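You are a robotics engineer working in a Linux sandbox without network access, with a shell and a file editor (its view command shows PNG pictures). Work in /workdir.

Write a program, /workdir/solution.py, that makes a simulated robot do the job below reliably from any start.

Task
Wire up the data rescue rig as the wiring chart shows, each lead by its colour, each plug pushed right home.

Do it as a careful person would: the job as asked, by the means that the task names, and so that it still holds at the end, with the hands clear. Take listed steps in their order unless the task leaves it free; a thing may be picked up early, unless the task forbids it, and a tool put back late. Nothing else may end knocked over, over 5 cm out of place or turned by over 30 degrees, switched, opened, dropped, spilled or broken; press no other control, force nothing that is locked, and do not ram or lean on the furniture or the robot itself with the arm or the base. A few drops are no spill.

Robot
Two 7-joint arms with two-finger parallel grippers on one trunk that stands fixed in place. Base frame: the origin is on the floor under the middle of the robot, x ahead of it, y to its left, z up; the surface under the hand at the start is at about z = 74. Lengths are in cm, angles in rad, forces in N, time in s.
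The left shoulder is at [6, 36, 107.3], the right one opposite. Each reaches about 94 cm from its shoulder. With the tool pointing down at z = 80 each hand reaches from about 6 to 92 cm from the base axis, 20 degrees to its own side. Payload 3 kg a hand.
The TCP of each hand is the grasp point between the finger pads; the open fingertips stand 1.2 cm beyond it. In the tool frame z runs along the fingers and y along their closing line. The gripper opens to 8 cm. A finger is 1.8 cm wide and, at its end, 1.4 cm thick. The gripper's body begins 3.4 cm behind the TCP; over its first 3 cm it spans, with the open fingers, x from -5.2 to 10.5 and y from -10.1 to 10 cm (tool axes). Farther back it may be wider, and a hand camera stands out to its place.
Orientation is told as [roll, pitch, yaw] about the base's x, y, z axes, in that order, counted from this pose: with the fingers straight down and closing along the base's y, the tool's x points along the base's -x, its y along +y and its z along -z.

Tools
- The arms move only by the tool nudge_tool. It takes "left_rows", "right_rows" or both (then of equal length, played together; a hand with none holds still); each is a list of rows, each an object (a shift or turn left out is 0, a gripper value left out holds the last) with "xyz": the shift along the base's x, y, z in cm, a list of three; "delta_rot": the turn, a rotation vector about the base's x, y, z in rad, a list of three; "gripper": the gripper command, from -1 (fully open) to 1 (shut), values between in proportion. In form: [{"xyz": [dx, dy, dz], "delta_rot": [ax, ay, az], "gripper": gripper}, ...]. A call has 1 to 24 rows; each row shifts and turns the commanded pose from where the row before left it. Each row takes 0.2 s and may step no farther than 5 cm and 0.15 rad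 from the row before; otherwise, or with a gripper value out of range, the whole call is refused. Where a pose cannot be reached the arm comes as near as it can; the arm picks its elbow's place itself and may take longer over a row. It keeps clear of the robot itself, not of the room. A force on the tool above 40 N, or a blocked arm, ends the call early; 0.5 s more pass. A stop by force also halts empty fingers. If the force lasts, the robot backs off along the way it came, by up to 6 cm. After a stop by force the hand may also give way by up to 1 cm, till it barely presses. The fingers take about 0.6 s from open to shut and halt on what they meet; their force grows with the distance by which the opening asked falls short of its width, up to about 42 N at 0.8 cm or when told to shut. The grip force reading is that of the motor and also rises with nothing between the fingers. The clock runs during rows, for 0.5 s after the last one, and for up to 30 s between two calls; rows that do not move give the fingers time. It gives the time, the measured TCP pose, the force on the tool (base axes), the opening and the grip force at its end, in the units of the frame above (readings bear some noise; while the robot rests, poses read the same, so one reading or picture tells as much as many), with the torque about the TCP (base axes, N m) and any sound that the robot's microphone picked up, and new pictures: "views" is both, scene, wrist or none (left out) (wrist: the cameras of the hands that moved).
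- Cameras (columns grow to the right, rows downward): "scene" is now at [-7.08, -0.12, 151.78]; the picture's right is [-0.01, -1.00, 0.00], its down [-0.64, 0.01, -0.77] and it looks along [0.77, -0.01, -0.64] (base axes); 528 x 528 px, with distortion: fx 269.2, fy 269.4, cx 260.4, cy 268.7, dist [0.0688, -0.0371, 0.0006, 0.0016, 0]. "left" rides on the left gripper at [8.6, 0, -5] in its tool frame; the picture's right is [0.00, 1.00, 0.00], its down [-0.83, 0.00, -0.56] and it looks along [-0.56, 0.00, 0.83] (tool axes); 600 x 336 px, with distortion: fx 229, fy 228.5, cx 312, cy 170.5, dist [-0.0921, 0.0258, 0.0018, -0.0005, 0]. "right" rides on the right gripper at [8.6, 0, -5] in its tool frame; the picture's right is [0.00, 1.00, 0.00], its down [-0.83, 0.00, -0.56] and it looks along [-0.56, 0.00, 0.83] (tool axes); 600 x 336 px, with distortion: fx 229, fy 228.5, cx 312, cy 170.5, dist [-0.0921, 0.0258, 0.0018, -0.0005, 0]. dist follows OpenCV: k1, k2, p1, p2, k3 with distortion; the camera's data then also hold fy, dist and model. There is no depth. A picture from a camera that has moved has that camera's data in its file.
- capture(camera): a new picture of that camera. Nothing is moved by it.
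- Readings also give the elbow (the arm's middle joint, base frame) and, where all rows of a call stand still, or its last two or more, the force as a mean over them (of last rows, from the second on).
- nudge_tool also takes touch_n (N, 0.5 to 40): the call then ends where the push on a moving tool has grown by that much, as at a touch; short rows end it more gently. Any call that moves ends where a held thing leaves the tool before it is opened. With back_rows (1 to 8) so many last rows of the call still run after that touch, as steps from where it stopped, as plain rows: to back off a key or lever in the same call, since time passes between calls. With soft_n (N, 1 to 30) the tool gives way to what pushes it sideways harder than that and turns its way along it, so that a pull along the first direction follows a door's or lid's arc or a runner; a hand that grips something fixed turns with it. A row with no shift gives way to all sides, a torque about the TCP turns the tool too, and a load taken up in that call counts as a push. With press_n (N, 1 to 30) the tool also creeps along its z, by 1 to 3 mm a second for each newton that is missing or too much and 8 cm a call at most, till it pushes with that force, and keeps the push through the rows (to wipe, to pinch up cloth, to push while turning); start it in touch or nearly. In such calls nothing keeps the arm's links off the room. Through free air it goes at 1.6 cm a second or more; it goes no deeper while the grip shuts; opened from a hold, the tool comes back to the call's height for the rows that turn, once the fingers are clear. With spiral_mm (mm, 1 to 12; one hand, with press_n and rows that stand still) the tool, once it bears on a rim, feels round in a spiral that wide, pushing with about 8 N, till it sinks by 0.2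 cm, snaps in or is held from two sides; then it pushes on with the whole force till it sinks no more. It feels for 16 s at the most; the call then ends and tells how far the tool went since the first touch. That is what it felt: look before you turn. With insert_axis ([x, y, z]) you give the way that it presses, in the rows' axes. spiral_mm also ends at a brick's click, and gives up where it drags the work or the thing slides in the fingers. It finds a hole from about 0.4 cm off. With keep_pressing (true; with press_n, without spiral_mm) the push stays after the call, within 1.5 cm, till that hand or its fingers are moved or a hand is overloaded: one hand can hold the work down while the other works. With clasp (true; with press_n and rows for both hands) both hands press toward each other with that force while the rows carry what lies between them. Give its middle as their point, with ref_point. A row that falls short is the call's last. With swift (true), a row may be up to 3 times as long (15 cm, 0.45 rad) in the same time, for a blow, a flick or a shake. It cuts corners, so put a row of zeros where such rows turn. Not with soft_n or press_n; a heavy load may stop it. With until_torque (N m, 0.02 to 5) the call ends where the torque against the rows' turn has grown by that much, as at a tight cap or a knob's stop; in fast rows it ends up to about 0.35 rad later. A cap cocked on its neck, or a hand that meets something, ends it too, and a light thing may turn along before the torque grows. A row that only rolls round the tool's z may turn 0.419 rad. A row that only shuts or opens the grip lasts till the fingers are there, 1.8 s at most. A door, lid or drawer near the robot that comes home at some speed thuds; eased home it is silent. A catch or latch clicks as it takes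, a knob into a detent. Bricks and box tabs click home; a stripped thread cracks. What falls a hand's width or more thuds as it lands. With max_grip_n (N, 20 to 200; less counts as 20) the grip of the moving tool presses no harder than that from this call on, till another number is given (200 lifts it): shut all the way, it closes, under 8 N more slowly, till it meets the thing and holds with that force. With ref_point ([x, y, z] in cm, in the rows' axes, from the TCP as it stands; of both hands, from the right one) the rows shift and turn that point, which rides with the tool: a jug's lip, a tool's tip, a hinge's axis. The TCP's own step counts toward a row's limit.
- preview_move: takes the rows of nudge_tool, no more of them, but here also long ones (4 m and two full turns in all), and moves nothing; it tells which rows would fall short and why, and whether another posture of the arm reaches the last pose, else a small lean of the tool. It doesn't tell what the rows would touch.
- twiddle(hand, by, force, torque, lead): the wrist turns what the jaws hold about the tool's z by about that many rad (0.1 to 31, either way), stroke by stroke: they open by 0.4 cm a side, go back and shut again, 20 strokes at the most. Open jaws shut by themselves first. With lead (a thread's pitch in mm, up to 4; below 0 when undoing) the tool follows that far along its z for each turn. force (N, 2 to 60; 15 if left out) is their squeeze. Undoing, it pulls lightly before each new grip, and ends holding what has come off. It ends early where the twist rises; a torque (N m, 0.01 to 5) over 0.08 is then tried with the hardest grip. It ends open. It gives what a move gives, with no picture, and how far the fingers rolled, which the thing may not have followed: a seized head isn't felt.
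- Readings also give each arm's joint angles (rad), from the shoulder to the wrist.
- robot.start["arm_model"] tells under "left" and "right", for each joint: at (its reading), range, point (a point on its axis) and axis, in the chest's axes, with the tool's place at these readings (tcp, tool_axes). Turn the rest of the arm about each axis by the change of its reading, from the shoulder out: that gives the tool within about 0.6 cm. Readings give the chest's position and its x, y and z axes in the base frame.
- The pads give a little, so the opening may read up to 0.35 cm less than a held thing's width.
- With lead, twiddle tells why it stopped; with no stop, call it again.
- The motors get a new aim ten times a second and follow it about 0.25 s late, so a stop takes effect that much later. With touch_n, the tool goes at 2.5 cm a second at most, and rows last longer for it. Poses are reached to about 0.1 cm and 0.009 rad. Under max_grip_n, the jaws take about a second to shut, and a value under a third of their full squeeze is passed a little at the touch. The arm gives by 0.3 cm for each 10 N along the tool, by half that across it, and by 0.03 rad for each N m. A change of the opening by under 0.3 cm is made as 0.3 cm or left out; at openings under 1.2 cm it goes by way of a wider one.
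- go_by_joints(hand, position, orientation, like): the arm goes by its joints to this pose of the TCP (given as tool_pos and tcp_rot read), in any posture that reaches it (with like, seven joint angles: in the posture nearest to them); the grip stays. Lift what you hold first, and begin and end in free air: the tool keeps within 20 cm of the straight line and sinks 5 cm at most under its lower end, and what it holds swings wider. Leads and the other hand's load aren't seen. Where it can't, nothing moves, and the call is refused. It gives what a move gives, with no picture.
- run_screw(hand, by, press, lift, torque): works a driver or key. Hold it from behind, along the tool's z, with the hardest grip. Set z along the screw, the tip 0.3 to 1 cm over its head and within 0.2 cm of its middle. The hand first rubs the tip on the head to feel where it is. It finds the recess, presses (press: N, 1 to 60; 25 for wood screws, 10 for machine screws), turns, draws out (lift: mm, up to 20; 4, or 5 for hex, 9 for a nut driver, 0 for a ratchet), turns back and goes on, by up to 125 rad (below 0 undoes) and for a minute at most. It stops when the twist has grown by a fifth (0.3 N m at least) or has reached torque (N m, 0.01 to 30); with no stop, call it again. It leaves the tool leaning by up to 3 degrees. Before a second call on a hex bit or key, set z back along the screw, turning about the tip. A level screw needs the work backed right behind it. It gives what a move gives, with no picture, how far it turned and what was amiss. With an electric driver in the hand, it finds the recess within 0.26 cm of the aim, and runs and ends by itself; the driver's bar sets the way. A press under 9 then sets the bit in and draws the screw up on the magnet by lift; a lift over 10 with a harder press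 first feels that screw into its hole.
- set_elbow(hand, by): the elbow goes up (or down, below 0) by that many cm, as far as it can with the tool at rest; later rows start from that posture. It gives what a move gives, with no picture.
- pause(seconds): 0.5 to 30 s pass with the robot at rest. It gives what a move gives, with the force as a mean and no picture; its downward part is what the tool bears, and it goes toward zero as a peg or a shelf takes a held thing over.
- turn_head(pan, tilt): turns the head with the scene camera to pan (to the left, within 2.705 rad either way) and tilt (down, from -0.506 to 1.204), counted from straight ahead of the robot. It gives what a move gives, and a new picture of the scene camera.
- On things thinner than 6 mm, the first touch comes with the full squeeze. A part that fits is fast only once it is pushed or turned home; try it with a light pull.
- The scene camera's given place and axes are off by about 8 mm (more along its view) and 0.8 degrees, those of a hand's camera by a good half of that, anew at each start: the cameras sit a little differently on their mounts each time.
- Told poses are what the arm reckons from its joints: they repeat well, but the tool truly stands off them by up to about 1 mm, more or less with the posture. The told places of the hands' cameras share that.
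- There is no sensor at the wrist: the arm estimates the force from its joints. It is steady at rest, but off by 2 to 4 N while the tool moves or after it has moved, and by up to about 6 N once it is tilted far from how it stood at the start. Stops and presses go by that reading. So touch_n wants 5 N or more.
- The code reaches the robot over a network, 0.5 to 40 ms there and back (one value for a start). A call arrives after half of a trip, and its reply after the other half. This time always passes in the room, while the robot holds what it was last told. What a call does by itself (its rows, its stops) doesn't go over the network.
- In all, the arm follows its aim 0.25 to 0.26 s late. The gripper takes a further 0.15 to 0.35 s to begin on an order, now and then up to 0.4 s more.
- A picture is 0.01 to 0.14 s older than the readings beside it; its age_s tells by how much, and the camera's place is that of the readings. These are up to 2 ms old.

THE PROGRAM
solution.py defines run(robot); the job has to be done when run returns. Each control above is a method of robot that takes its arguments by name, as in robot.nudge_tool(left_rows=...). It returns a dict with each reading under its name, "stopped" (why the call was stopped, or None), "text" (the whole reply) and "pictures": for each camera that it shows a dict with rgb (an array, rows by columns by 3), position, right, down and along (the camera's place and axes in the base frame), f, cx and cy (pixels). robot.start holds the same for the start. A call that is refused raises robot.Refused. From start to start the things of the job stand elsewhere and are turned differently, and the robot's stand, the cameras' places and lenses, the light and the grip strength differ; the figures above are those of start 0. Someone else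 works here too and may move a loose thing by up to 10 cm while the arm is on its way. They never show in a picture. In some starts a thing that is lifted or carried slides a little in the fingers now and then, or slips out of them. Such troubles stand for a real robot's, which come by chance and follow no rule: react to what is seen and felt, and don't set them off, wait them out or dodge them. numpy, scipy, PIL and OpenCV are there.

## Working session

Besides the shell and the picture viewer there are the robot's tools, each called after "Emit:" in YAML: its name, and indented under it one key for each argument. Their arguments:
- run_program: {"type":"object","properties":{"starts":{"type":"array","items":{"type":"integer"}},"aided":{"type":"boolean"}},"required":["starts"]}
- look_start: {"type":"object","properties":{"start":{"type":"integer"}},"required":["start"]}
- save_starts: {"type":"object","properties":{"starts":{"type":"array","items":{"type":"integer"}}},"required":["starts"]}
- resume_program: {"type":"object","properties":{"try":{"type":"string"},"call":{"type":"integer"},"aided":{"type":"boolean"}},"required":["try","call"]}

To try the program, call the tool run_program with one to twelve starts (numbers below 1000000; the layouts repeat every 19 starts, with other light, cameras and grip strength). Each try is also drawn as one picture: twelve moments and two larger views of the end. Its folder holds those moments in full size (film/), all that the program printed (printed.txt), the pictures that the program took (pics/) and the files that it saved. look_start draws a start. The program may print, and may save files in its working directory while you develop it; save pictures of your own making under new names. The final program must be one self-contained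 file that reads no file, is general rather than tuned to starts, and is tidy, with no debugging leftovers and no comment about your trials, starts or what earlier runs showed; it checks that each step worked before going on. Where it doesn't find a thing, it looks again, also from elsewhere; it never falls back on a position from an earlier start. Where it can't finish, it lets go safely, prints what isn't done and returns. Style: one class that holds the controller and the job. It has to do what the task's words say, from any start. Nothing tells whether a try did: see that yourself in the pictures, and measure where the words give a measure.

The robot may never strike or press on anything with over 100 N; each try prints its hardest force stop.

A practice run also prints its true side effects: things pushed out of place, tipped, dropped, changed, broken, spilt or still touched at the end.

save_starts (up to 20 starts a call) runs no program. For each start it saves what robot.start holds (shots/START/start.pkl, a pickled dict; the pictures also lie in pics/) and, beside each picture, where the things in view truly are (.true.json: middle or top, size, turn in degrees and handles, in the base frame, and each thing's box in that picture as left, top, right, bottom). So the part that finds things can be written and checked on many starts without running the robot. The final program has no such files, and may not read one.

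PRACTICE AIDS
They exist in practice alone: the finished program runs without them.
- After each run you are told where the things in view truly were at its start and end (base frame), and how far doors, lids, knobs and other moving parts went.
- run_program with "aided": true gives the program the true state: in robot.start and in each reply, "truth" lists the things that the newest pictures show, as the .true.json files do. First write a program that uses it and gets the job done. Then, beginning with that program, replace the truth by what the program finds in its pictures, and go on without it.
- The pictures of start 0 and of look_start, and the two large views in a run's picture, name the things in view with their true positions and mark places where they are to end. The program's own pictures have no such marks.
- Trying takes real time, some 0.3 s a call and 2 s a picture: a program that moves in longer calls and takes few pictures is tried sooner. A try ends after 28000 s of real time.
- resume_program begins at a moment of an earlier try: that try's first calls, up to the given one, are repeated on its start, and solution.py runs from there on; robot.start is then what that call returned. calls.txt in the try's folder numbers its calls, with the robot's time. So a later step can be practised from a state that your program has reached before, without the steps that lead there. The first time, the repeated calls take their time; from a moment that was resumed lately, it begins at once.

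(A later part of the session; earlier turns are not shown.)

```bash
cd /workdir && cat src/f_deeds.py
```

```text
    # ---------------------------------------------------------------- deeds

    def approach(self, hand, pose, opening, settle=0):
        """Sends the other hand out of the way and brings this one over a place and down to the pose."""
        self.move({OTHER[hand]: [self.rest_pose(OTHER[hand])]}, slack=5.0)
        self.move({hand: [self.at_height(pose, max(TRAVEL_Z, pose[2])), pose]}, opening=opening, settle=settle)

    def feel(self, hand, poses, step, force):
        """Moves until the hand meets something; True if it went all the way."""
        try:
            self.move({hand: poses}, step=step, touch_n=force)
        except RuntimeError:
            return False
        return True

    def lower(self, hand, pose, slant=0.0):
        """Sets the fingers down, and stops if they meet something; gives the arm's offset there."""
        offset = self.reach(hand, pose + [-slant, 0, 2.6, 0, 0, 0])
        heights = (2.1, 1.6, 1.2, 0.85, 0.55, 0.35, 0.2, 0.1, 0.0, 0.0)
        self.feel(hand, [pose + offset + [-slant * min(z, 1), 0, z, 0, 0, 0] for z in heights], 0.6, 12.0)
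        error = self.where(hand) - pose
        if np.linalg.norm(error[:2]) > 0.35 or error[2] > 0.2:
            raise RuntimeError(f'the {hand} hand did not get down to its place')
        return offset

    def rake(self, plan):
        hand = plan.hand
        self.approach(hand, self.at_height(plan.pose - [0.4, 0, 0, 0, 0, 0], 10.0), 0.0)
        end = plan.end + self.lower(hand, plan.pose, slant=0.4)
        for _ in range(3):
            if self.feel(hand, [end], 1.0, 15.0):
                break
            self.move({hand: [self.aimed(hand, z=0.1)]})
            end[2] += 0.1
        self.move({hand: [self.aimed(hand, x, 0, z) for x, z in ((0, 0.3), (0.6, 0.5), (0.6, 3.0))]}, step=1.5)

    def carry(self, plan):
        hand = plan.hand
        self.approach(hand, self.at_height(plan.pose, 10.0), plan.opening)
        self.lower(hand, plan.pose)
        self.grip(hand, 0.0)
        if not 0.25 * plan.width < self.width(hand) < plan.width + 0.5:
            self.grip(hand, plan.opening)
            raise RuntimeError(f'the {plan.plug.colour} lead is not in the fingers')
        self.move({hand: plan.path}, step=1.5, touch_n=12.0)
        self.grip(hand, plan.width + 1.4)
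        self.shed(hand, (plan.path[1] - plan.path[-1])[:2])

    def shed(self, hand, back):
        """Backs the opened fingers away from any cord that they have pushed along, so as not to lift it."""
        clear = self.aimed(hand, *(back * 3.5 / max(np.linalg.norm(back), 3.5)), 1.8)
        if self.lack(clear, self.width(hand)) <= 0:
            self.feel(hand, [self.aimed(hand, z=1.8), clear], 1.5, 10.0)

    def flatten(self, hand, kind, pose, gap):
        """Takes a propped plug lightly and presses it flat on the mat; gives its pose there."""
        rise = pose[2] + GRASP_BACK * np.sin(pose[4]) - kind.height / 2 + 0.25
        offset = self.lower(hand, self.grasp_pose(pose, rise))
        self.grip(hand, kind.width - 0.25)
        before = self.where(hand)
        back = (BODY / 2 + kind.tip) * (1 - np.cos(pose[4])) * self.heading(pose[5])
        goal = self.grasp_pose(pose - [*back, 0, 0, 0, 0], 0.0)
        self.feel(hand, [goal + offset, goal + offset - [0, 0, 0.7, 0, 0, 0]], 0.15, 18.0)
        if self.where(hand)[2] > goal[2] + 0.7:
            self.grip(hand, kind.width + 1.0)
            self.lower(hand, self.grasp_pose(pose, gap))
        return pose + np.r_[(self.where(hand) - before)[:2], 0, 0, 0, 0]

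    def is_square(self, hand, colour):
        """Whether the fingers hold a plug by its sides, as they must to put it in."""
        return abs(self.thickness(hand) - self.kind(colour).width) < 0.1

    def close_on(self, plan, guess):
        """Finds a plug from just above it, and shuts the fingers on its body; gives where it lay."""
        hand, colour, kind = plan.hand, plan.plug.colour, self.kind(plan.plug.colour)
        opening, yaw = kind.width + 1.0, self.easiest(hand, guess)[0][5]
        hover = self.pose(*(guess[:2] + 3.5 * self.heading(yaw)), 9.0, np.degrees(yaw), -10)
        hover[2] += max(self.lack(hover, opening) + 1.0, 0)
        self.approach(hand, hover, opening, settle=2)
        view = self.look(hand)
        pose, misfit = self.fit_plug(view, colour, guess, (0.5, 0.5, 0, 0, 0, 0.3))
        if misfit > 0.35 or np.linalg.norm(pose[:2] - guess[:2]) > 0.8:
            raise RuntimeError(f'the {colour} plug is no longer where it was')
        pose[5] = yaw + self.wrapped(pose[5] - yaw)
        if pose[3] == 0 and guess is plan.plug.pose:
            pose = self.fit_pitch(view, colour, pose)
        self.move({hand: [self.at_height(self.grasp_pose(pose, plan.gap), hover[2])]}, step=3.0)
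        if pose[4] > 0:
            pose = self.flatten(hand, kind, pose, plan.gap)
        else:
            self.lower(hand, self.grasp_pose(pose, plan.gap))
        self.grip(hand, 0.0)
        return pose

    def take(self, plan):
        """Takes a plug by its body; gives its pose in the hand's frame. A cord beside the plug can
        squeeze it out of place as the fingers shut; then it is taken anew."""
        hand, plug, kind = plan.hand, plan.plug, self.kind(plan.plug.colour)
        opening, pose = kind.width + 1.0, self.close_on(plan, plug.pose)
        if self.is_square(hand, plug.colour):
            flat = np.r_[pose[:2], kind.height / 2, 0, 0, pose[5]]
            found, misfit = self.fit_plug(self.look(hand), plug.colour, flat, (0.7, 0.7, 0, 0, 0, 0))
            if misfit < 0.3 and np.linalg.norm(found - flat) > 0.5:
                self.grip(hand, opening)
                self.rise(hand)
                pose = self.close_on(plan, found)
        if not self.is_square(hand, plug.colour):
            self.grip(hand, opening)
            self.feel(hand, [self.aimed(hand, *(-0.45 * self.heading(pose[5])))], 0.5, 10.0)
            self.grip(hand, 0.0)
        if not kind.height - 0.1 < self.thickness(hand) < np.hypot(kind.width, kind.height):
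            self.grip(hand, opening + 0.3)
            raise RuntimeError(f'the {plug.colour} plug is not alone in the fingers')
        now = self.where(hand)
        along = (pose[:2] - now[:2]) @ self.heading(now[5])
        high = kind.height if self.is_square(hand, plug.colour) else kind.width
        lying = np.r_[now[:2] + along * self.heading(now[5]), high / 2, 0, 0, now[5]]
        clear = self.aimed(hand, *(-2.5 * self.heading(now[5])), 0.3)
        if plan.covered and self.lack(clear, kind.width) <= 0:
            self.feel(hand, [self.aimed(hand, z=0.3), clear], 0.5, 10.0)
        return self.compose(self.inverse(now), lying)

    def draw_through(self, hand, pose, socket):
        """Pulls the held plug's lead along, then brings the slack back low along the devices. It then
        lies in a flat bow; one that stood up would twist the other plug over."""
        self.feel(hand, [self.at_height(self.aimed(hand), min(pose[2], TRAVEL_Z + 1)), pose], 2.0, 8.0)
        now = self.aimed(hand)
        y = np.clip(now[1], -43, 35)
        bow = [np.r_[-13.0, y, BOW_Z, now[3:]], self.pose(-8.0, y - 5.0 * np.sign(now[5]), BOW_Z, 0.0, GRASP_TILT),
               self.pose(-7.0, SOCKETS[socket][0], CARRY_Z, 0.0, GRASP_TILT)]
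        self.move({hand: bow}, step=2.0)

    def turn_over(self, plan, held):
        """Has the other hand take a plug that is held askew or on its edge by its front, and turn it
        flat between the opened fingers. Gives its pose in the hand's frame then."""
        hand, helper, colour = plan.hand, OTHER[plan.hand], plan.plug.colour
        kind, side = self.kind(colour), SIDE[hand]
        y = np.clip(SOCKETS[plan.socket][0], -18.0 - self.rig[1], 18.0 - self.rig[1])
        level = self.pose(-14.0, y, 12.5, -70 * side, GRASP_TILT)
        raised = self.pose(-14.0, y, 12.5, -70 * side, GRASP_TILT + 25, 20 * side)
        self.move({hand: [self.at_height(self.aimed(hand), CARRY_Z), level, raised]}, step=2.0, settle=1, touch_n=14.0)
        axis = self.compose(self.where(hand), np.r_[0, 0, held[2:]])

        def helping(back, roll):
            rolled = self.compose(axis, self.pose(PAD_HALF + PAD_BELOW + 0.3 + back, 0, 0, roll=roll))
            return self.compose(rolled, self.pose(0, 0, 0, tilt=-90))

        on_edge, rise = self.thickness(hand) < kind.width, (kind.width - kind.height) / 2
        first, flat = (0.0, 90.0 * self.outward(plan.plug)) if on_edge else (90.0 * side, 90.0 * side)
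        self.move({helper: [helping(9.0, first)]}, opening=3.2)
        try:
            offset = self.reach(helper, helping(2.5, first))
            self.move({helper: [helping(0.0, first) + offset]}, step=0.5, settle=1, touch_n=10.0)
            self.grip(helper, 0.0)
            if self.thickness(helper) > kind.height - 0.2:
                self.grip(hand, 3.2)
                self.move({helper: [helping(0.0, roll) + offset for roll in np.linspace(first, flat, 13)],
                           hand: [self.compose(self.aimed(hand), self.pose(0, 0, rise))]}, settle=1)
        finally:
            self.grip(hand, 0.0)
            self.grip(helper, 3.2)
            away = self.compose(self.aimed(helper), self.pose(0, 0, 9.0))
            self.move({helper: [away, self.rest_pose(helper)]}, slack=5.0)
            self.move({hand: [level]})
        if not self.is_square(hand, colour):
            raise RuntimeError(f'the {colour} plug could not be turned flat')
        return held - [0, 0, rise, 0, 0, 0]

    def inspect(self, hand, colour, held):
        """Looks how the plug sits in the fingers; gives its pose in the hand's frame."""
        view, now = self.look(hand), self.where(hand)
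        expected = self.compose(now, held)
        pose, misfit = self.fit_plug(view, colour, expected, (0, 0.1, 0, 0, 0, 0))
        shifted, rest = self.fit_plug(view, colour, expected, (0, 0.1, 0.3, 0, 0.1, 0))
        if rest < misfit - 0.03 and (abs(shifted[2] - pose[2]) > 0.17 or abs(shifted[4] - pose[4]) > 0.07):
            pose, misfit = shifted, rest
        if misfit > 0.3 or self.width(hand) < self.kind(colour).width - 0.3:
            raise RuntimeError(f'the {colour} plug has slipped')
        return self.compose(self.inverse(now), pose)

    def holding_at(self, held, colour, tip):
        """The hand's pose that holds the plug square to the devices with its tip at this point."""
        pitch = np.clip(0.0, held[4] - np.radians(15), held[4])
        if abs(pitch) > np.radians(8):
            raise RuntimeError(f'the {colour} plug has turned in the fingers')
        plug = self.compose(np.r_[tip, 0, pitch, 0], self.pose(-BODY / 2 - self.kind(colour).tip, 0, 0))
        return self.compose(plug, self.inverse(held))

    def push(self, hand, start, offset, depth, gentle=False, snapped=False):
        """Pushes the held plug on in steps until it stands firm, then eases off. At the pose start its
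        tip is at the socket's mouth; depth counts from there. A gentle push ends early where the tip
        has not entered. Gives whether the plug snapped home, and the depth reached."""
        idle, command, load = self.force(hand)[0], depth, 0.0
        while command < 3.5:
            limit = 19.0 if snapped else 32.0 if depth > 0.3 else 13.0 if gentle and depth < 0.15 else 27.0
            if load >= limit:
                break
            command += min(0.25, (34.0 - load) / STIFFNESS)
            try:
                self.move({hand: [start + offset + [command, 0, 0, 0, 0, 0]]}, settle=1, slack=2.0)
            except RuntimeError:
                return snapped or self.heard_snap(), self.where(hand)[0] - start[0]
            snapped = snapped or self.heard_snap()
            load, depth = idle - self.force(hand)[0], self.where(hand)[0] - start[0]
        self.move({hand: [self.aimed(hand, x=min(8.0 - load, 0) / STIFFNESS)]}, settle=1, slack=2.0)
        return snapped or self.heard_snap(), depth

    def heard_snap(self):
        return 'snap' in str(self.state.get('heard'))

    def insert(self, hand, colour, socket, held):
        """Pushes the held plug into its socket until it snaps home, and lets go of it. One that meets
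        the face tells how far it sticks out; one that jams half way has been tipped up by its cord."""
        mouth = np.array([0.0, SOCKETS[socket][0], SOCKET_Z])
        seat = Record(colour=colour, snapped=False, first=None, pushes=0, pressed=False, loose=True)
        self.seated[socket] = seat
        for up, gentle in ((0, True), (0, False), (0.2, True), (-0.2, True)):
            held = self.inspect(hand, colour, held)
            start = self.holding_at(held, colour, mouth + [0, 0, up])
            before = start - [1.5, 0, 0, 0, 0, 0]
            offset = self.reach(hand, before, step=1.5)
            self.move({hand: [before + offset + [0.6, 0, 0, 0, 0, 0]]}, step=0.3, settle=1)
            offset[1:3] += (start - self.where(hand))[1:3] / 2
            seat.snapped, depth = self.push(hand, start, offset, -0.9, gentle)
            if seat.snapped:
                self.grip(hand, self.kind(colour).width + 1.0)
                return
            self.move({hand: [before - [1.0, 0, 0, 0, 0, 0]]}, step=1.0, settle=2)
            held = self.compose(held, self.pose(-depth * (depth < 0.3), 0, 0, tilt=5.0 * (depth > 0.5)))
        raise RuntimeError(f'the {colour} plug does not go into {socket}')

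    def plug_in(self, plan):
        hand, colour, socket = plan.hand, plan.plug.colour, plan.socket
        held = self.take(plan)
        if plan.draw is not None:
            self.draw_through(hand, plan.draw, socket)
        if self.thickness(hand) < self.kind(colour).height - 0.2:
            raise RuntimeError(f'the {colour} plug has slipped')
        if not self.is_square(hand, colour):
            held = self.turn_over(plan, held)
        ready = self.holding_at(held, colour, [-4.0, SOCKETS[socket][0], SOCKET_Z])
        self.move({hand: [self.at_height(self.aimed(hand), CARRY_Z), self.at_height(ready, CARRY_Z), ready]},
                  step=2.0, settle=2, touch_n=14.0)
        self.insert(hand, colour, socket, held)
        self.shifts = [entry for entry in self.shifts if entry[0] != colour]

    def press_home(self, socket):
        """Takes hold of a plug that is in, which sets it straight, and pushes it until it stands firm."""
        seat, home = self.seated[socket], self.home_pose(socket)
        kind, out = self.kind(seat.colour), max(seat.out, 0.0)
        seat.pushes += 1
        grasp = self.grasp_pose(home - [out, 0, 0, 0, 0, 0], SOCKET_Z - kind.height / 2 + 0.1)
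        aside = np.array([0, np.clip(seat.aside, -0.5, 0.5) * seat.loose, 0, 0, 0, 0])
        hand = min(SIDE, key=lambda hand: self.strain(hand, grasp) + 0.01 * abs(home[1] - 25 * SIDE[hand]))
        self.approach(hand, self.at_height(grasp, 10.0), kind.width + (1.8 if seat.loose or seat.pushes > 1 else 1.0))
        offset = self.lower(hand, grasp + aside)
        if aside.any():
            self.move({hand: [grasp + offset]}, step=0.3)
        self.grip(hand, 0.0)
        if abs(self.thickness(hand) - kind.width) < 0.3:
            depth = kind.tip - out
            self.push(hand, grasp - [depth, 0, 0, 0, 0, 0], offset, depth, snapped=seat.snapped and out < 0.3)
            seat.first, seat.snapped = None, True
        elif self.width(hand) < CORD + 0.2:
            del self.seated[socket]
        self.grip(hand, kind.width + 1.0)
        self.rise(hand)

    def let_go(self, hand):
        """Lays down on the mat whatever the hand still holds."""
        if self.state[hand + '_grasp_force'] < 10.0 or not 0.1 < self.width(hand) < 2.5:
            return
        now = self.aimed(hand)
        place = self.low_pose((np.clip(now[0], -18.0, -13.5), np.clip(now[1], -39, 39)), now[5], GRASP_TILT, 0.5)
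        self.feel(hand, [self.at_height(place, now[2] + 1.0)], 1.5, 10.0)
        self.feel(hand, [self.at_height(self.aimed(hand), place[2])], 1.5, 10.0)
        self.grip(hand, self.width(hand) + 1.2)

    def tip_off(self, hand):
        """Looks whether a lead hangs on a finger of a raised hand, and tips it off low over the mat."""
        for _ in range(3):
            self.move({hand: [self.aimed(hand)]}, opening=8.0, settle=3)
            left, right = self.draped(self.look(hand), self.where(hand), self.width(hand))
            if max(left, right) < 0.035:
                return
            side, y = np.sign(left - right), np.clip(self.aimed(hand)[1], -22.0, 22.0)
            self.approach(hand, self.pose(-11.0, y, 10.5), 8.0)
            self.move({hand: [self.pose(-11.0, y, 10.5, roll=50 * side)]}, settle=3)
            self.move({hand: [self.pose(-11.0, y + 5.0 * side, TRAVEL_Z, roll=50 * side),
                              self.pose(-11.0, y, TRAVEL_Z)]}, step=2.0)

    def withdraw(self):
        """Brings both hands up empty, and into the ready posture if they have strayed from it."""
        for hand in SIDE:
            if self.rise(hand) and hand in self.mat:
                self.tip_off(hand)
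        for hand in SIDE:
            joints = np.abs(self.state[hand + '_joint angles'])
            if joints[0] > 1.4 or joints[2] > 0.9 or joints[4] > 1.0:
                self.straighten(hand)

    # ---------------------------------------------------------------- the job

    def review(self):
        """Counts the last shift as a setback if it has left its plug where it was."""
        plan, self.last_shift = self.last_shift, None
        if plan is not None and any(np.linalg.norm((plug.pose - plan.plug.pose)[:2]) < 2.0
                                    for plug in self.plugs if plug.colour == plan.plug.colour):
            self.setbacks.append((plan.plug.colour, plan.deed, plan.point))

    def step(self):
        """Looks, and does one deed; False once there is nothing left that can be done."""
        self.withdraw()
        for shift in (0.0, 5.0, -5.0):
            self.survey(shift)
            self.review()
            complete = len(self.seated) == 2 * len(WIRING)
            doubtful = {socket: seat for socket, seat in self.seated.items()
                        if seat.pushes < MAX_PUSHES and (seat.loose or complete and not seat.pressed)}
            for socket in sorted(doubtful, key=SOCKETS.get):
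                self.press_home(socket)
                doubtful[socket].pressed = complete
            if doubtful:
                return True
            plan = self.choose()
            if plan is not None or complete:
                break
        if plan is None:
            return False
        for seat in self.seated.values():
            seat.pressed = False
        if plan.deed != 'grasp':
            self.shifts.append((plan.plug.colour, plan.deed))
        try:
            {'grasp': self.plug_in, 'carry': self.carry, 'rake': self.rake}[plan.deed](plan)
        except RuntimeError:
            self.setbacks.append((plan.plug.colour, plan.deed, plan.point))
            raise
        self.last_shift = None if plan.deed == 'grasp' else plan
        return True

    def park(self):
        self.withdraw()
        self.move({hand: [self.rest_pose(hand)] for hand in SIDE}, opening=8.0, slack=10.0)

    def attempt(self, deed):
        """Gives what a deed gives; if it goes wrong, lays down what the hands hold and gives None."""
        try:
            return deed()
        except (RuntimeError, self.robot.Refused) as trouble:
            print('Setback:', trouble)
            for hand in SIDE:
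                self.let_go(hand)
            return None

    def work(self):
        if any(self.attempt(self.calibrate) for _ in range(2)):
            for _ in range(MAX_STEPS):
                if self.attempt(self.step) is False:
                    break
        else:
            print('The rig was not found.')
        self.attempt(self.park)
        missing = [f'{colour} into {socket}' for colour, sockets in WIRING.items() for socket in sockets
                   if socket not in self.seated or self.seated[socket].loose]
        print('Not done: ' + ', '.join(missing) if missing else 'All eight plugs are home.')


def run(robot):
    RigWirer(robot).work()
```

```bash
cd /workdir && cat src/a_head.py src/b_motion.py src/dev.py
```

```text
"""Wires up the data rescue rig as its wiring chart shows.

Lengths are in cm, forces in N. Planning is done in the rig's frame: x toward
the devices, whose front faces are at x = 0, y to the left of the rig's middle,
z up from the bench. A pose is (x, y, z, roll, pitch, yaw). A hand's own frame
has x ahead (away from its camera), y along the closing line and z up.
"""
from functools import lru_cache
from types import SimpleNamespace as Record

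import cv2
import numpy as np
from scipy.optimize import least_squares
from scipy.spatial.transform import Rotation

BENCH_Z = 74.0
BENCH_EDGE = -22.7
SOCKET_Z = 3.2
BODY, RELIEF, CORD, ROUNDING = 2.8, 0.9, 0.4, 0.24
KINDS = {
    'barrel': Record(width=1.2, height=1.2, tip=0.9, hole=(0.64, 0.64)),
    'usb': Record(width=1.7, height=1.0, tip=0.9, hole=(1.38, 0.6)),
    'lan': Record(width=1.5, height=1.3, tip=1.3, hole=(1.32, 0.92)),
}
SOCKETS = {
    'supply 12 V': (30.3, 'barrel'), 'supply 19 V': (22.7, 'barrel'),
    'dock 12 V': (12.7, 'barrel'), 'dock DATA': (6.3, 'usb'),
    'cloner 19 V': (-2.8, 'barrel'), 'cloner SOURCE': (-7.6, 'usb'),
    'cloner TARGET': (-12.4, 'usb'), 'cloner LAN': (-17.2, 'lan'),
    'store LAN': (-26.05, 'lan'), 'store COPY': (-31.25, 'usb'),
}
WIRING = {
    'red': ('supply 12 V', 'dock 12 V'),
    'yellow': ('supply 19 V', 'cloner 19 V'),
    'blue': ('dock DATA', 'cloner SOURCE'),
    'green': ('cloner LAN', 'store LAN'),
}
LEAD_LENGTH = {'red': 44.0, 'yellow': 51.0, 'blue': 44.0, 'green': 44.4}
# How a cord sinks to the bench behind a plug that is in: lengths along it, and heights there.
ARCH = ((0.0, 3.0, 6.0, 10.0, 14.0), (3.2, 2.9, 2.35, 1.45, 0.65))
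# Log chroma of each lead, counted from that of the mat.
CHROMA = {'red': (0.55, -0.37), 'yellow': (0.76, 0.37), 'blue': (-0.85, -0.07), 'green': (-0.33, 0.49)}
# Devices: y from, y to, height, colour.
DEVICES = [(19.0, 33.8, 7.0, (95, 102, 115)), (3.0, 15.8, 6.2, (38, 36, 36)),
           (-19.8, -0.2, 6.2, (185, 180, 165)), (-33.8, -23.0, 7.8, (30, 55, 115))]
DEVICE_DEPTH = 9.0
MAT_RGB = (120, 100, 85)
# Other things to keep off (disk, tool stand, its tools, battery tray): x from, x to, y from, y to, height.
OBSTACLES = [(3.5, 7.0, 4.5, 14.5, 11.2), (-19.0, 6.0, 45.5, 64.0, 2.5),
             (-17.0, 4.0, 47.5, 64.0, 13.0), (-16.0, 8.0, -70.0, -48.0, 3.0)]
# The hand without its fingers: x from, x to, half width, height of the underside over the TCP.
HAND = [(-1.6, 1.6, 10.1, 3.4), (-2.3, 2.3, 10.3, 4.6), (-3.2, 3.2, 10.3, 7.0), (2.8, 5.2, 1.9, 4.3),
        (-9.4, -3.0, 3.0, 4.5), (-11.3, -9.4, 3.0, 6.0), (-5.5, 5.5, 5.5, 9.0)]
PAD_HALF, PAD_THICK, PAD_BELOW, PAD_GIVE = 0.9, 1.4, 1.2, 0.0025
SIDE, OTHER = {'left': 1, 'right': -1}, {'left': 'right', 'right': 'left'}
SHOULDER = (6.0, 36.0)
READY_JOINTS = [0.0, 0.0, 0.0, 2.25, 0.0, 0.9, 0.0]
TRAVEL_Z, CARRY_Z, BOW_Z = 16.0, 8.5, 6.5
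GRASP_TILT, GRASP_BACK = 6.0, 0.35
STIFFNESS = 32.0
MAX_STEPS, MAX_PUSHES = 70, 6
MAP_X, MAP_Y, MAP_CELL = (-26.0, 10.0), (-47.0, 45.0), 0.1


class RigWirer:
    """Finds the rig and the leads with the hand cameras and plugs them in one by one."""

    def __init__(self, robot):
        self.robot = robot
        self.state = robot.start
        self.rig = np.zeros(3)
        self.aim = {hand: self.reading(hand) for hand in SIDE}
        self.mount = {hand: np.zeros(6) for hand in SIDE}
        self.mat = {}
        self.views = []
        self.labels = None
        self.plugs = []
        self.seated = {}
        self.setbacks = []
        self.shifts = []
        self.last_shift = None
        self.hull = np.array([(x, y, z) for low, high, half, z in HAND
                              for x in np.linspace(low, high, int((high - low) / 0.8) + 2)
                              for y in np.linspace(-half, half, int(half / 0.3) + 2)])

    # ---------------------------------------------------------------- frames and motion

    @staticmethod
    def pose(x, y, z, yaw=0.0, tilt=0.0, roll=0.0):
        """A pose from angles in degrees; with a tilt the fingers point forward."""
        return np.array([x, y, z, *np.radians([roll, -tilt, yaw])])

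    @staticmethod
    def axes(pose):
        return Rotation.from_euler('xyz', pose[3:]).as_matrix()

    def compose(self, frame, pose):
        """A pose that is given in the frame of another."""
        axes = self.axes(frame)
        return np.r_[frame[:3] + axes @ pose[:3], Rotation.from_matrix(axes @ self.axes(pose)).as_euler('xyz')]

    def inverse(self, pose):
        axes = self.axes(pose)
        return np.r_[-pose[:3] @ axes, Rotation.from_matrix(axes.T).as_euler('xyz')]

    @staticmethod
    def at_height(pose, z):
        return np.r_[pose[:2], z, pose[3:]]

    @staticmethod
    def heading(yaw):
        return np.array([np.cos(yaw), np.sin(yaw)])

    @staticmethod
    def wrapped(angle):
        return (angle + np.pi) % (2 * np.pi) - np.pi

    @staticmethod
    def placement(rig):
        """Origin and axes of the rig's frame in the base frame."""
        return np.array([rig[0], rig[1], BENCH_Z]), Rotation.from_euler('z', rig[2]).as_matrix()

    def to_base(self, pose):
        origin, axes = self.placement(self.rig)
        return np.r_[origin + axes @ pose[:3], pose[3:5], pose[5] + self.rig[2]]

    def to_rig(self, pose):
        origin, axes = self.placement(self.rig)
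        return np.r_[(pose[:3] - origin) @ axes, pose[3:5], pose[5] - self.rig[2]]

    def reading(self, hand, near_yaw=0.0):
        pose = np.r_[self.state[hand + '_tool_pos'], self.state[hand + '_tcp_rot']]
        pose[5] = near_yaw + self.wrapped(pose[5] - near_yaw)
        return pose

    def where(self, hand):
        return self.to_rig(self.reading(hand, self.aim[hand][5]))

    def aimed(self, hand, x=0.0, y=0.0, z=0.0):
        """The commanded pose in the rig's frame, shifted."""
        return self.to_rig(self.aim[hand]) + [x, y, z, 0, 0, 0]

    def force(self, hand):
        return np.array(self.state[hand + '_wrist_force']) @ self.placement(self.rig)[1]

    def width(self, hand):
        return self.state[hand + '_grip_width']

    def thickness(self, hand):
        """The width of what the fingers hold, with the give of their pads allowed for."""
        return self.width(hand) + PAD_GIVE * self.state[hand + '_grasp_force']

    def rows(self, hand, poses, step, turn=0.135):
        """Rows that lead from the commanded pose through the given ones."""
        track = [self.aim[hand]]
        for pose in poses:
            start, end = track[-1], self.to_base(pose)
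            shift = end - start
            count = int(np.ceil(max(np.linalg.norm(shift[:3]) / step, np.linalg.norm(shift[3:]) / turn, 1)))
            track += [start + shift * k / count for k in range(1, count + 1)]
        turns = Rotation.from_euler('xyz', np.array(track)[:, 3:])
        turns = (turns[1:] * turns[:-1].inv()).as_rotvec()
        return [{'xyz': (b[:3] - a[:3]).tolist(), 'delta_rot': w.tolist()}
                for a, b, w in zip(track, track[1:], turns)]

    def move(self, paths, step=4.5, opening=None, settle=0, slack=1.0, **options):
        """Moves each named hand through its poses; raises RuntimeError unless all arrive."""
        rows = {hand: self.rows(hand, poses, step) for hand, poses in paths.items()}
        count = max(map(len, rows.values())) + settle
        for hand, poses in paths.items():
            rows[hand] += [{} for _ in range(count - len(rows[hand]))]
            self.aim[hand] = self.to_base(poses[-1])
            if opening is not None:
                rows[hand][0]['gripper'] = 1 - opening / 4
        trouble = None
        for first in range(0, count, 24):
            self.state = self.robot.nudge_tool(
                **{hand + '_rows': rows[hand][first:first + 24] for hand in rows}, **options)
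            trouble = self.state['stopped']
            if trouble:
                break
        for hand in paths:
            now = self.reading(hand, self.aim[hand][5])
            error = now - self.aim[hand]
            if np.linalg.norm(error[:3]) > slack or np.linalg.norm(error[3:]) > 0.08:
                trouble = trouble or f'the {hand} hand fell short'
            elif np.linalg.norm(error[3:]) > 0.035:
                self.aim[hand][3:] = now[3:]
        if trouble:
            for hand in paths:
                self.aim[hand] = self.reading(hand, self.aim[hand][5])
            raise RuntimeError(trouble)

    def grip(self, hand, opening, **options):
        self.state = self.robot.nudge_tool(**{hand + '_rows': [{'gripper': 1 - opening / 4}]}, **options)
        if self.state['stopped']:
            self.aim[hand] = self.reading(hand, self.aim[hand][5])

    def reach(self, hand, pose, step=3.0):
        """Moves to a pose; gives what must be added to poses near it for the hand to be truly there."""
        self.move({hand: [pose]}, step=step, settle=1)
        return np.r_[(pose - self.where(hand))[:3], 0, 0, 0]

    def rise(self, hand):
        """Goes straight up until the hand is over everything on the bench; False if it already is."""
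        lack = TRAVEL_Z - 2.0 - self.aimed(hand)[2]
        if lack > 0:
            self.move({hand: [self.aimed(hand, z=min(lack, 4.0)), self.aimed(hand, z=lack + 2.0)]}, step=3.0, slack=3.0)
        return lack > 0

    def rest_pose(self, hand):
        return self.to_rig(self.pose(37.0, 57.0 * SIDE[hand], BENCH_Z + 30.0))

    def straighten(self, hand):
        """Takes the arm to its rest pose in the ready posture."""
        self.rise(hand)
        self.move({hand: [self.aimed(hand, z=max(26.0 - self.aimed(hand)[2], 0.0))]}, slack=8.0)
        goal = self.to_base(self.rest_pose(hand))
        self.state = self.robot.go_by_joints(hand=hand, position=goal[:3].tolist(),
                                             orientation=goal[3:].tolist(), like=READY_JOINTS)
        self.aim[hand] = self.reading(hand)



# ---- development only
import time as _t, pickle as _p, traceback as _tb
_log=open('log.txt','w')
def L(*a): print(*a,file=_log,flush=True)
np.set_printoptions(precision=2,suppress=True,linewidth=200)
def D(p): return np.r_[p[:3],np.degrees(p[3:])].round(2)
class Dev(RigWirer):
    n=0; cyc=0
    def look(s,hand):
        r=s.robot.capture(camera=hand); pic=r['pictures'][hand]; s.truth=r.get('truth',[]); s.seen=getattr(s,'seen',[])[-3:]+[s.truth]
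        v=s.place(Record(hand=hand,picture=pic,rgb=pic['rgb'],shares=None,n=s.n),s.rig,s.mount[hand]); s.n+=1
        return v
    def fit_plug(s,view,colour,guess,spread):
        r=super().fit_plug(view,colour,guess,spread)
        if not any(view is v for v in s.views):
            L('   fit pic',view.n,colour,'guess',D(guess),'->',D(r[0]),round(r[1],2))
            for t in s.truth:
                if t['name']==colour+' plug':
                    q=s.to_rig(np.r_[t['centre'],0,np.radians(t['tilt']-90),np.radians(t['yaw']+90)])
                    if np.linalg.norm(q[:3]-guess[:3])<4: L('      true',D(q),t['foot_top_z'])
            s.fits.append((view.n,colour,guess,r[0],r[1],spread))
        return r
    def find_socket(s,view,name,radius):
        r=super().find_socket(view,name,radius)
        if s.views: L('   socket',name,None if r is None else r-(0,SOCKETS[name][0],SOCKET_Z))
        return r
    def move(s,paths,**k):
        try: super().move(paths,**k)
        finally:
            for h in paths:
                if len(paths)==1 or s.where(h)[2]<15 and s.views: L('     %.1f'%s.state['time'],h,D(s.where(h)),'lag',(s.aimed(h)-s.where(h))[:3],'F',s.force(h).round(0),s.width(h),np.array(s.state[h+'_joint angles']).round(1),s.state.get('heard') or '',s.state['stopped'] or '')
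    def grip(s,h,o,**k):
        super().grip(h,o,**k); L('     grip',h,s.width(h),s.state[h+'_grasp_force'],s.state.get('heard') or '',s.state['stopped'] or '')
    def flatten(s,h,k,p,g):
        L('   flatten',D(p)); s.story.append('F'); return super().flatten(h,k,p,g)
    def turn_over(s,p,*a):
        L('   turn over',s.thickness(p.hand)); s.story.append('T%.2f'%s.thickness(p.hand)); return super().turn_over(p,*a)
    def fit_seated(s,c,k):
        n=s.n; r=super().fit_seated(c,k)
        if s.n>n: L('   second look',k,r); s.story.append(' L%.2f'%r[1])
        return r
    def close_on(s,p,g):
        if g is not p.plug.pose: L('   retake'); s.story.append('R')
        return super().close_on(p,g)
    def draped(s,v,p,o):
        r=super().draped(v,p,o); L('   draped',v.n,np.round(r,3),o)
        if max(r)>0.015: s.story.append('D%.2f'%max(r))
        return r
    def straighten(s,h): L('   straighten',h); super().straighten(h)
    def push(s,*a,**k):
        L('   start push',D(a[1])); r=super().push(*a,**k); L('   push',r); s.story.append('%.2f'%(r[1]-a[3]) if k else '.' if r[0] else 'x'); return r
    def press_home(s,k): L('   again',k,s.seated[k].out,s.seated[k].loose); s.story.append(' A' if s.seated[k].loose else ' p'); return super().press_home(k)
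    def choose(s):
        t=_t.process_time(); p=super().choose()
        L('CYCLE',s.cyc,'t',s.state['time'],'pic',s.views[0].n,'cpu %.1f'%(_t.process_time()-t),'seats',' '.join('%s%.2f'%(v.colour[0],v.out) for k,v in s.seated.items()))
        L('  plugs',[(q.colour[0],*D(q.pose)[[0,1,5,3]].round(1).tolist(),round(float(q.misfit),2)) for q in s.plugs])
        T={(t['name'][0],*np.round(t['centre'][:2]).tolist()):'%.1f/%d'%(t['foot_top_z'][1]-74,t['yaw']) for q in s.seen for t in q if t['name'].endswith(' plug') and t['name'][0] in 'bg' and t['centre'][2]<76.8}
        if T: print(s.cyc,T)
        if p:
            L('  PLAN',p.deed,p.plug.colour,D(p.plug.pose),'cost %.1f'%p.cost,{k:(D(v) if k in('pose','end') or k=='draw' and v is not None else D(v[-1]) if k=='path' else v) for k,v in vars(p).items() if k not in('plug','deed','cost','point')})
            s.story.append(' %d:%s-%s'%(s.cyc,'d' if getattr(p,'draw',None) is not None else 'B' if getattr(p,'width',0)>0.5 else p.deed[0],p.plug.colour[0]))
        s.cycles.append(dict(pic=s.views[0].n,labels=cv2.imencode('.png',s.labels)[1],plugs=s.plugs,plan=p,seated={k:Record(**vars(v)) for k,v in s.seated.items()},setbacks=list(s.setbacks),shifts=list(s.shifts))); s.cyc+=1
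        s.dump()
        return p
    def step(s):
        try: return super().step()
        except (RuntimeError,s.robot.Refused) as e: L('  TROUBLE',e); s.story.append('!'); raise
    def dump(s): _p.dump(dict(rig=s.rig,mount=s.mount,mat=s.mat,cycles=s.cycles,fits=s.fits),open('dev.pkl','wb'))
def run(robot):
    w=Dev(robot); w.fits=[]; w.cycles=[]; w.story=[]; w.truth=[]
    try: w.work()
    finally: w.dump(); print(''.join(w.story))
```

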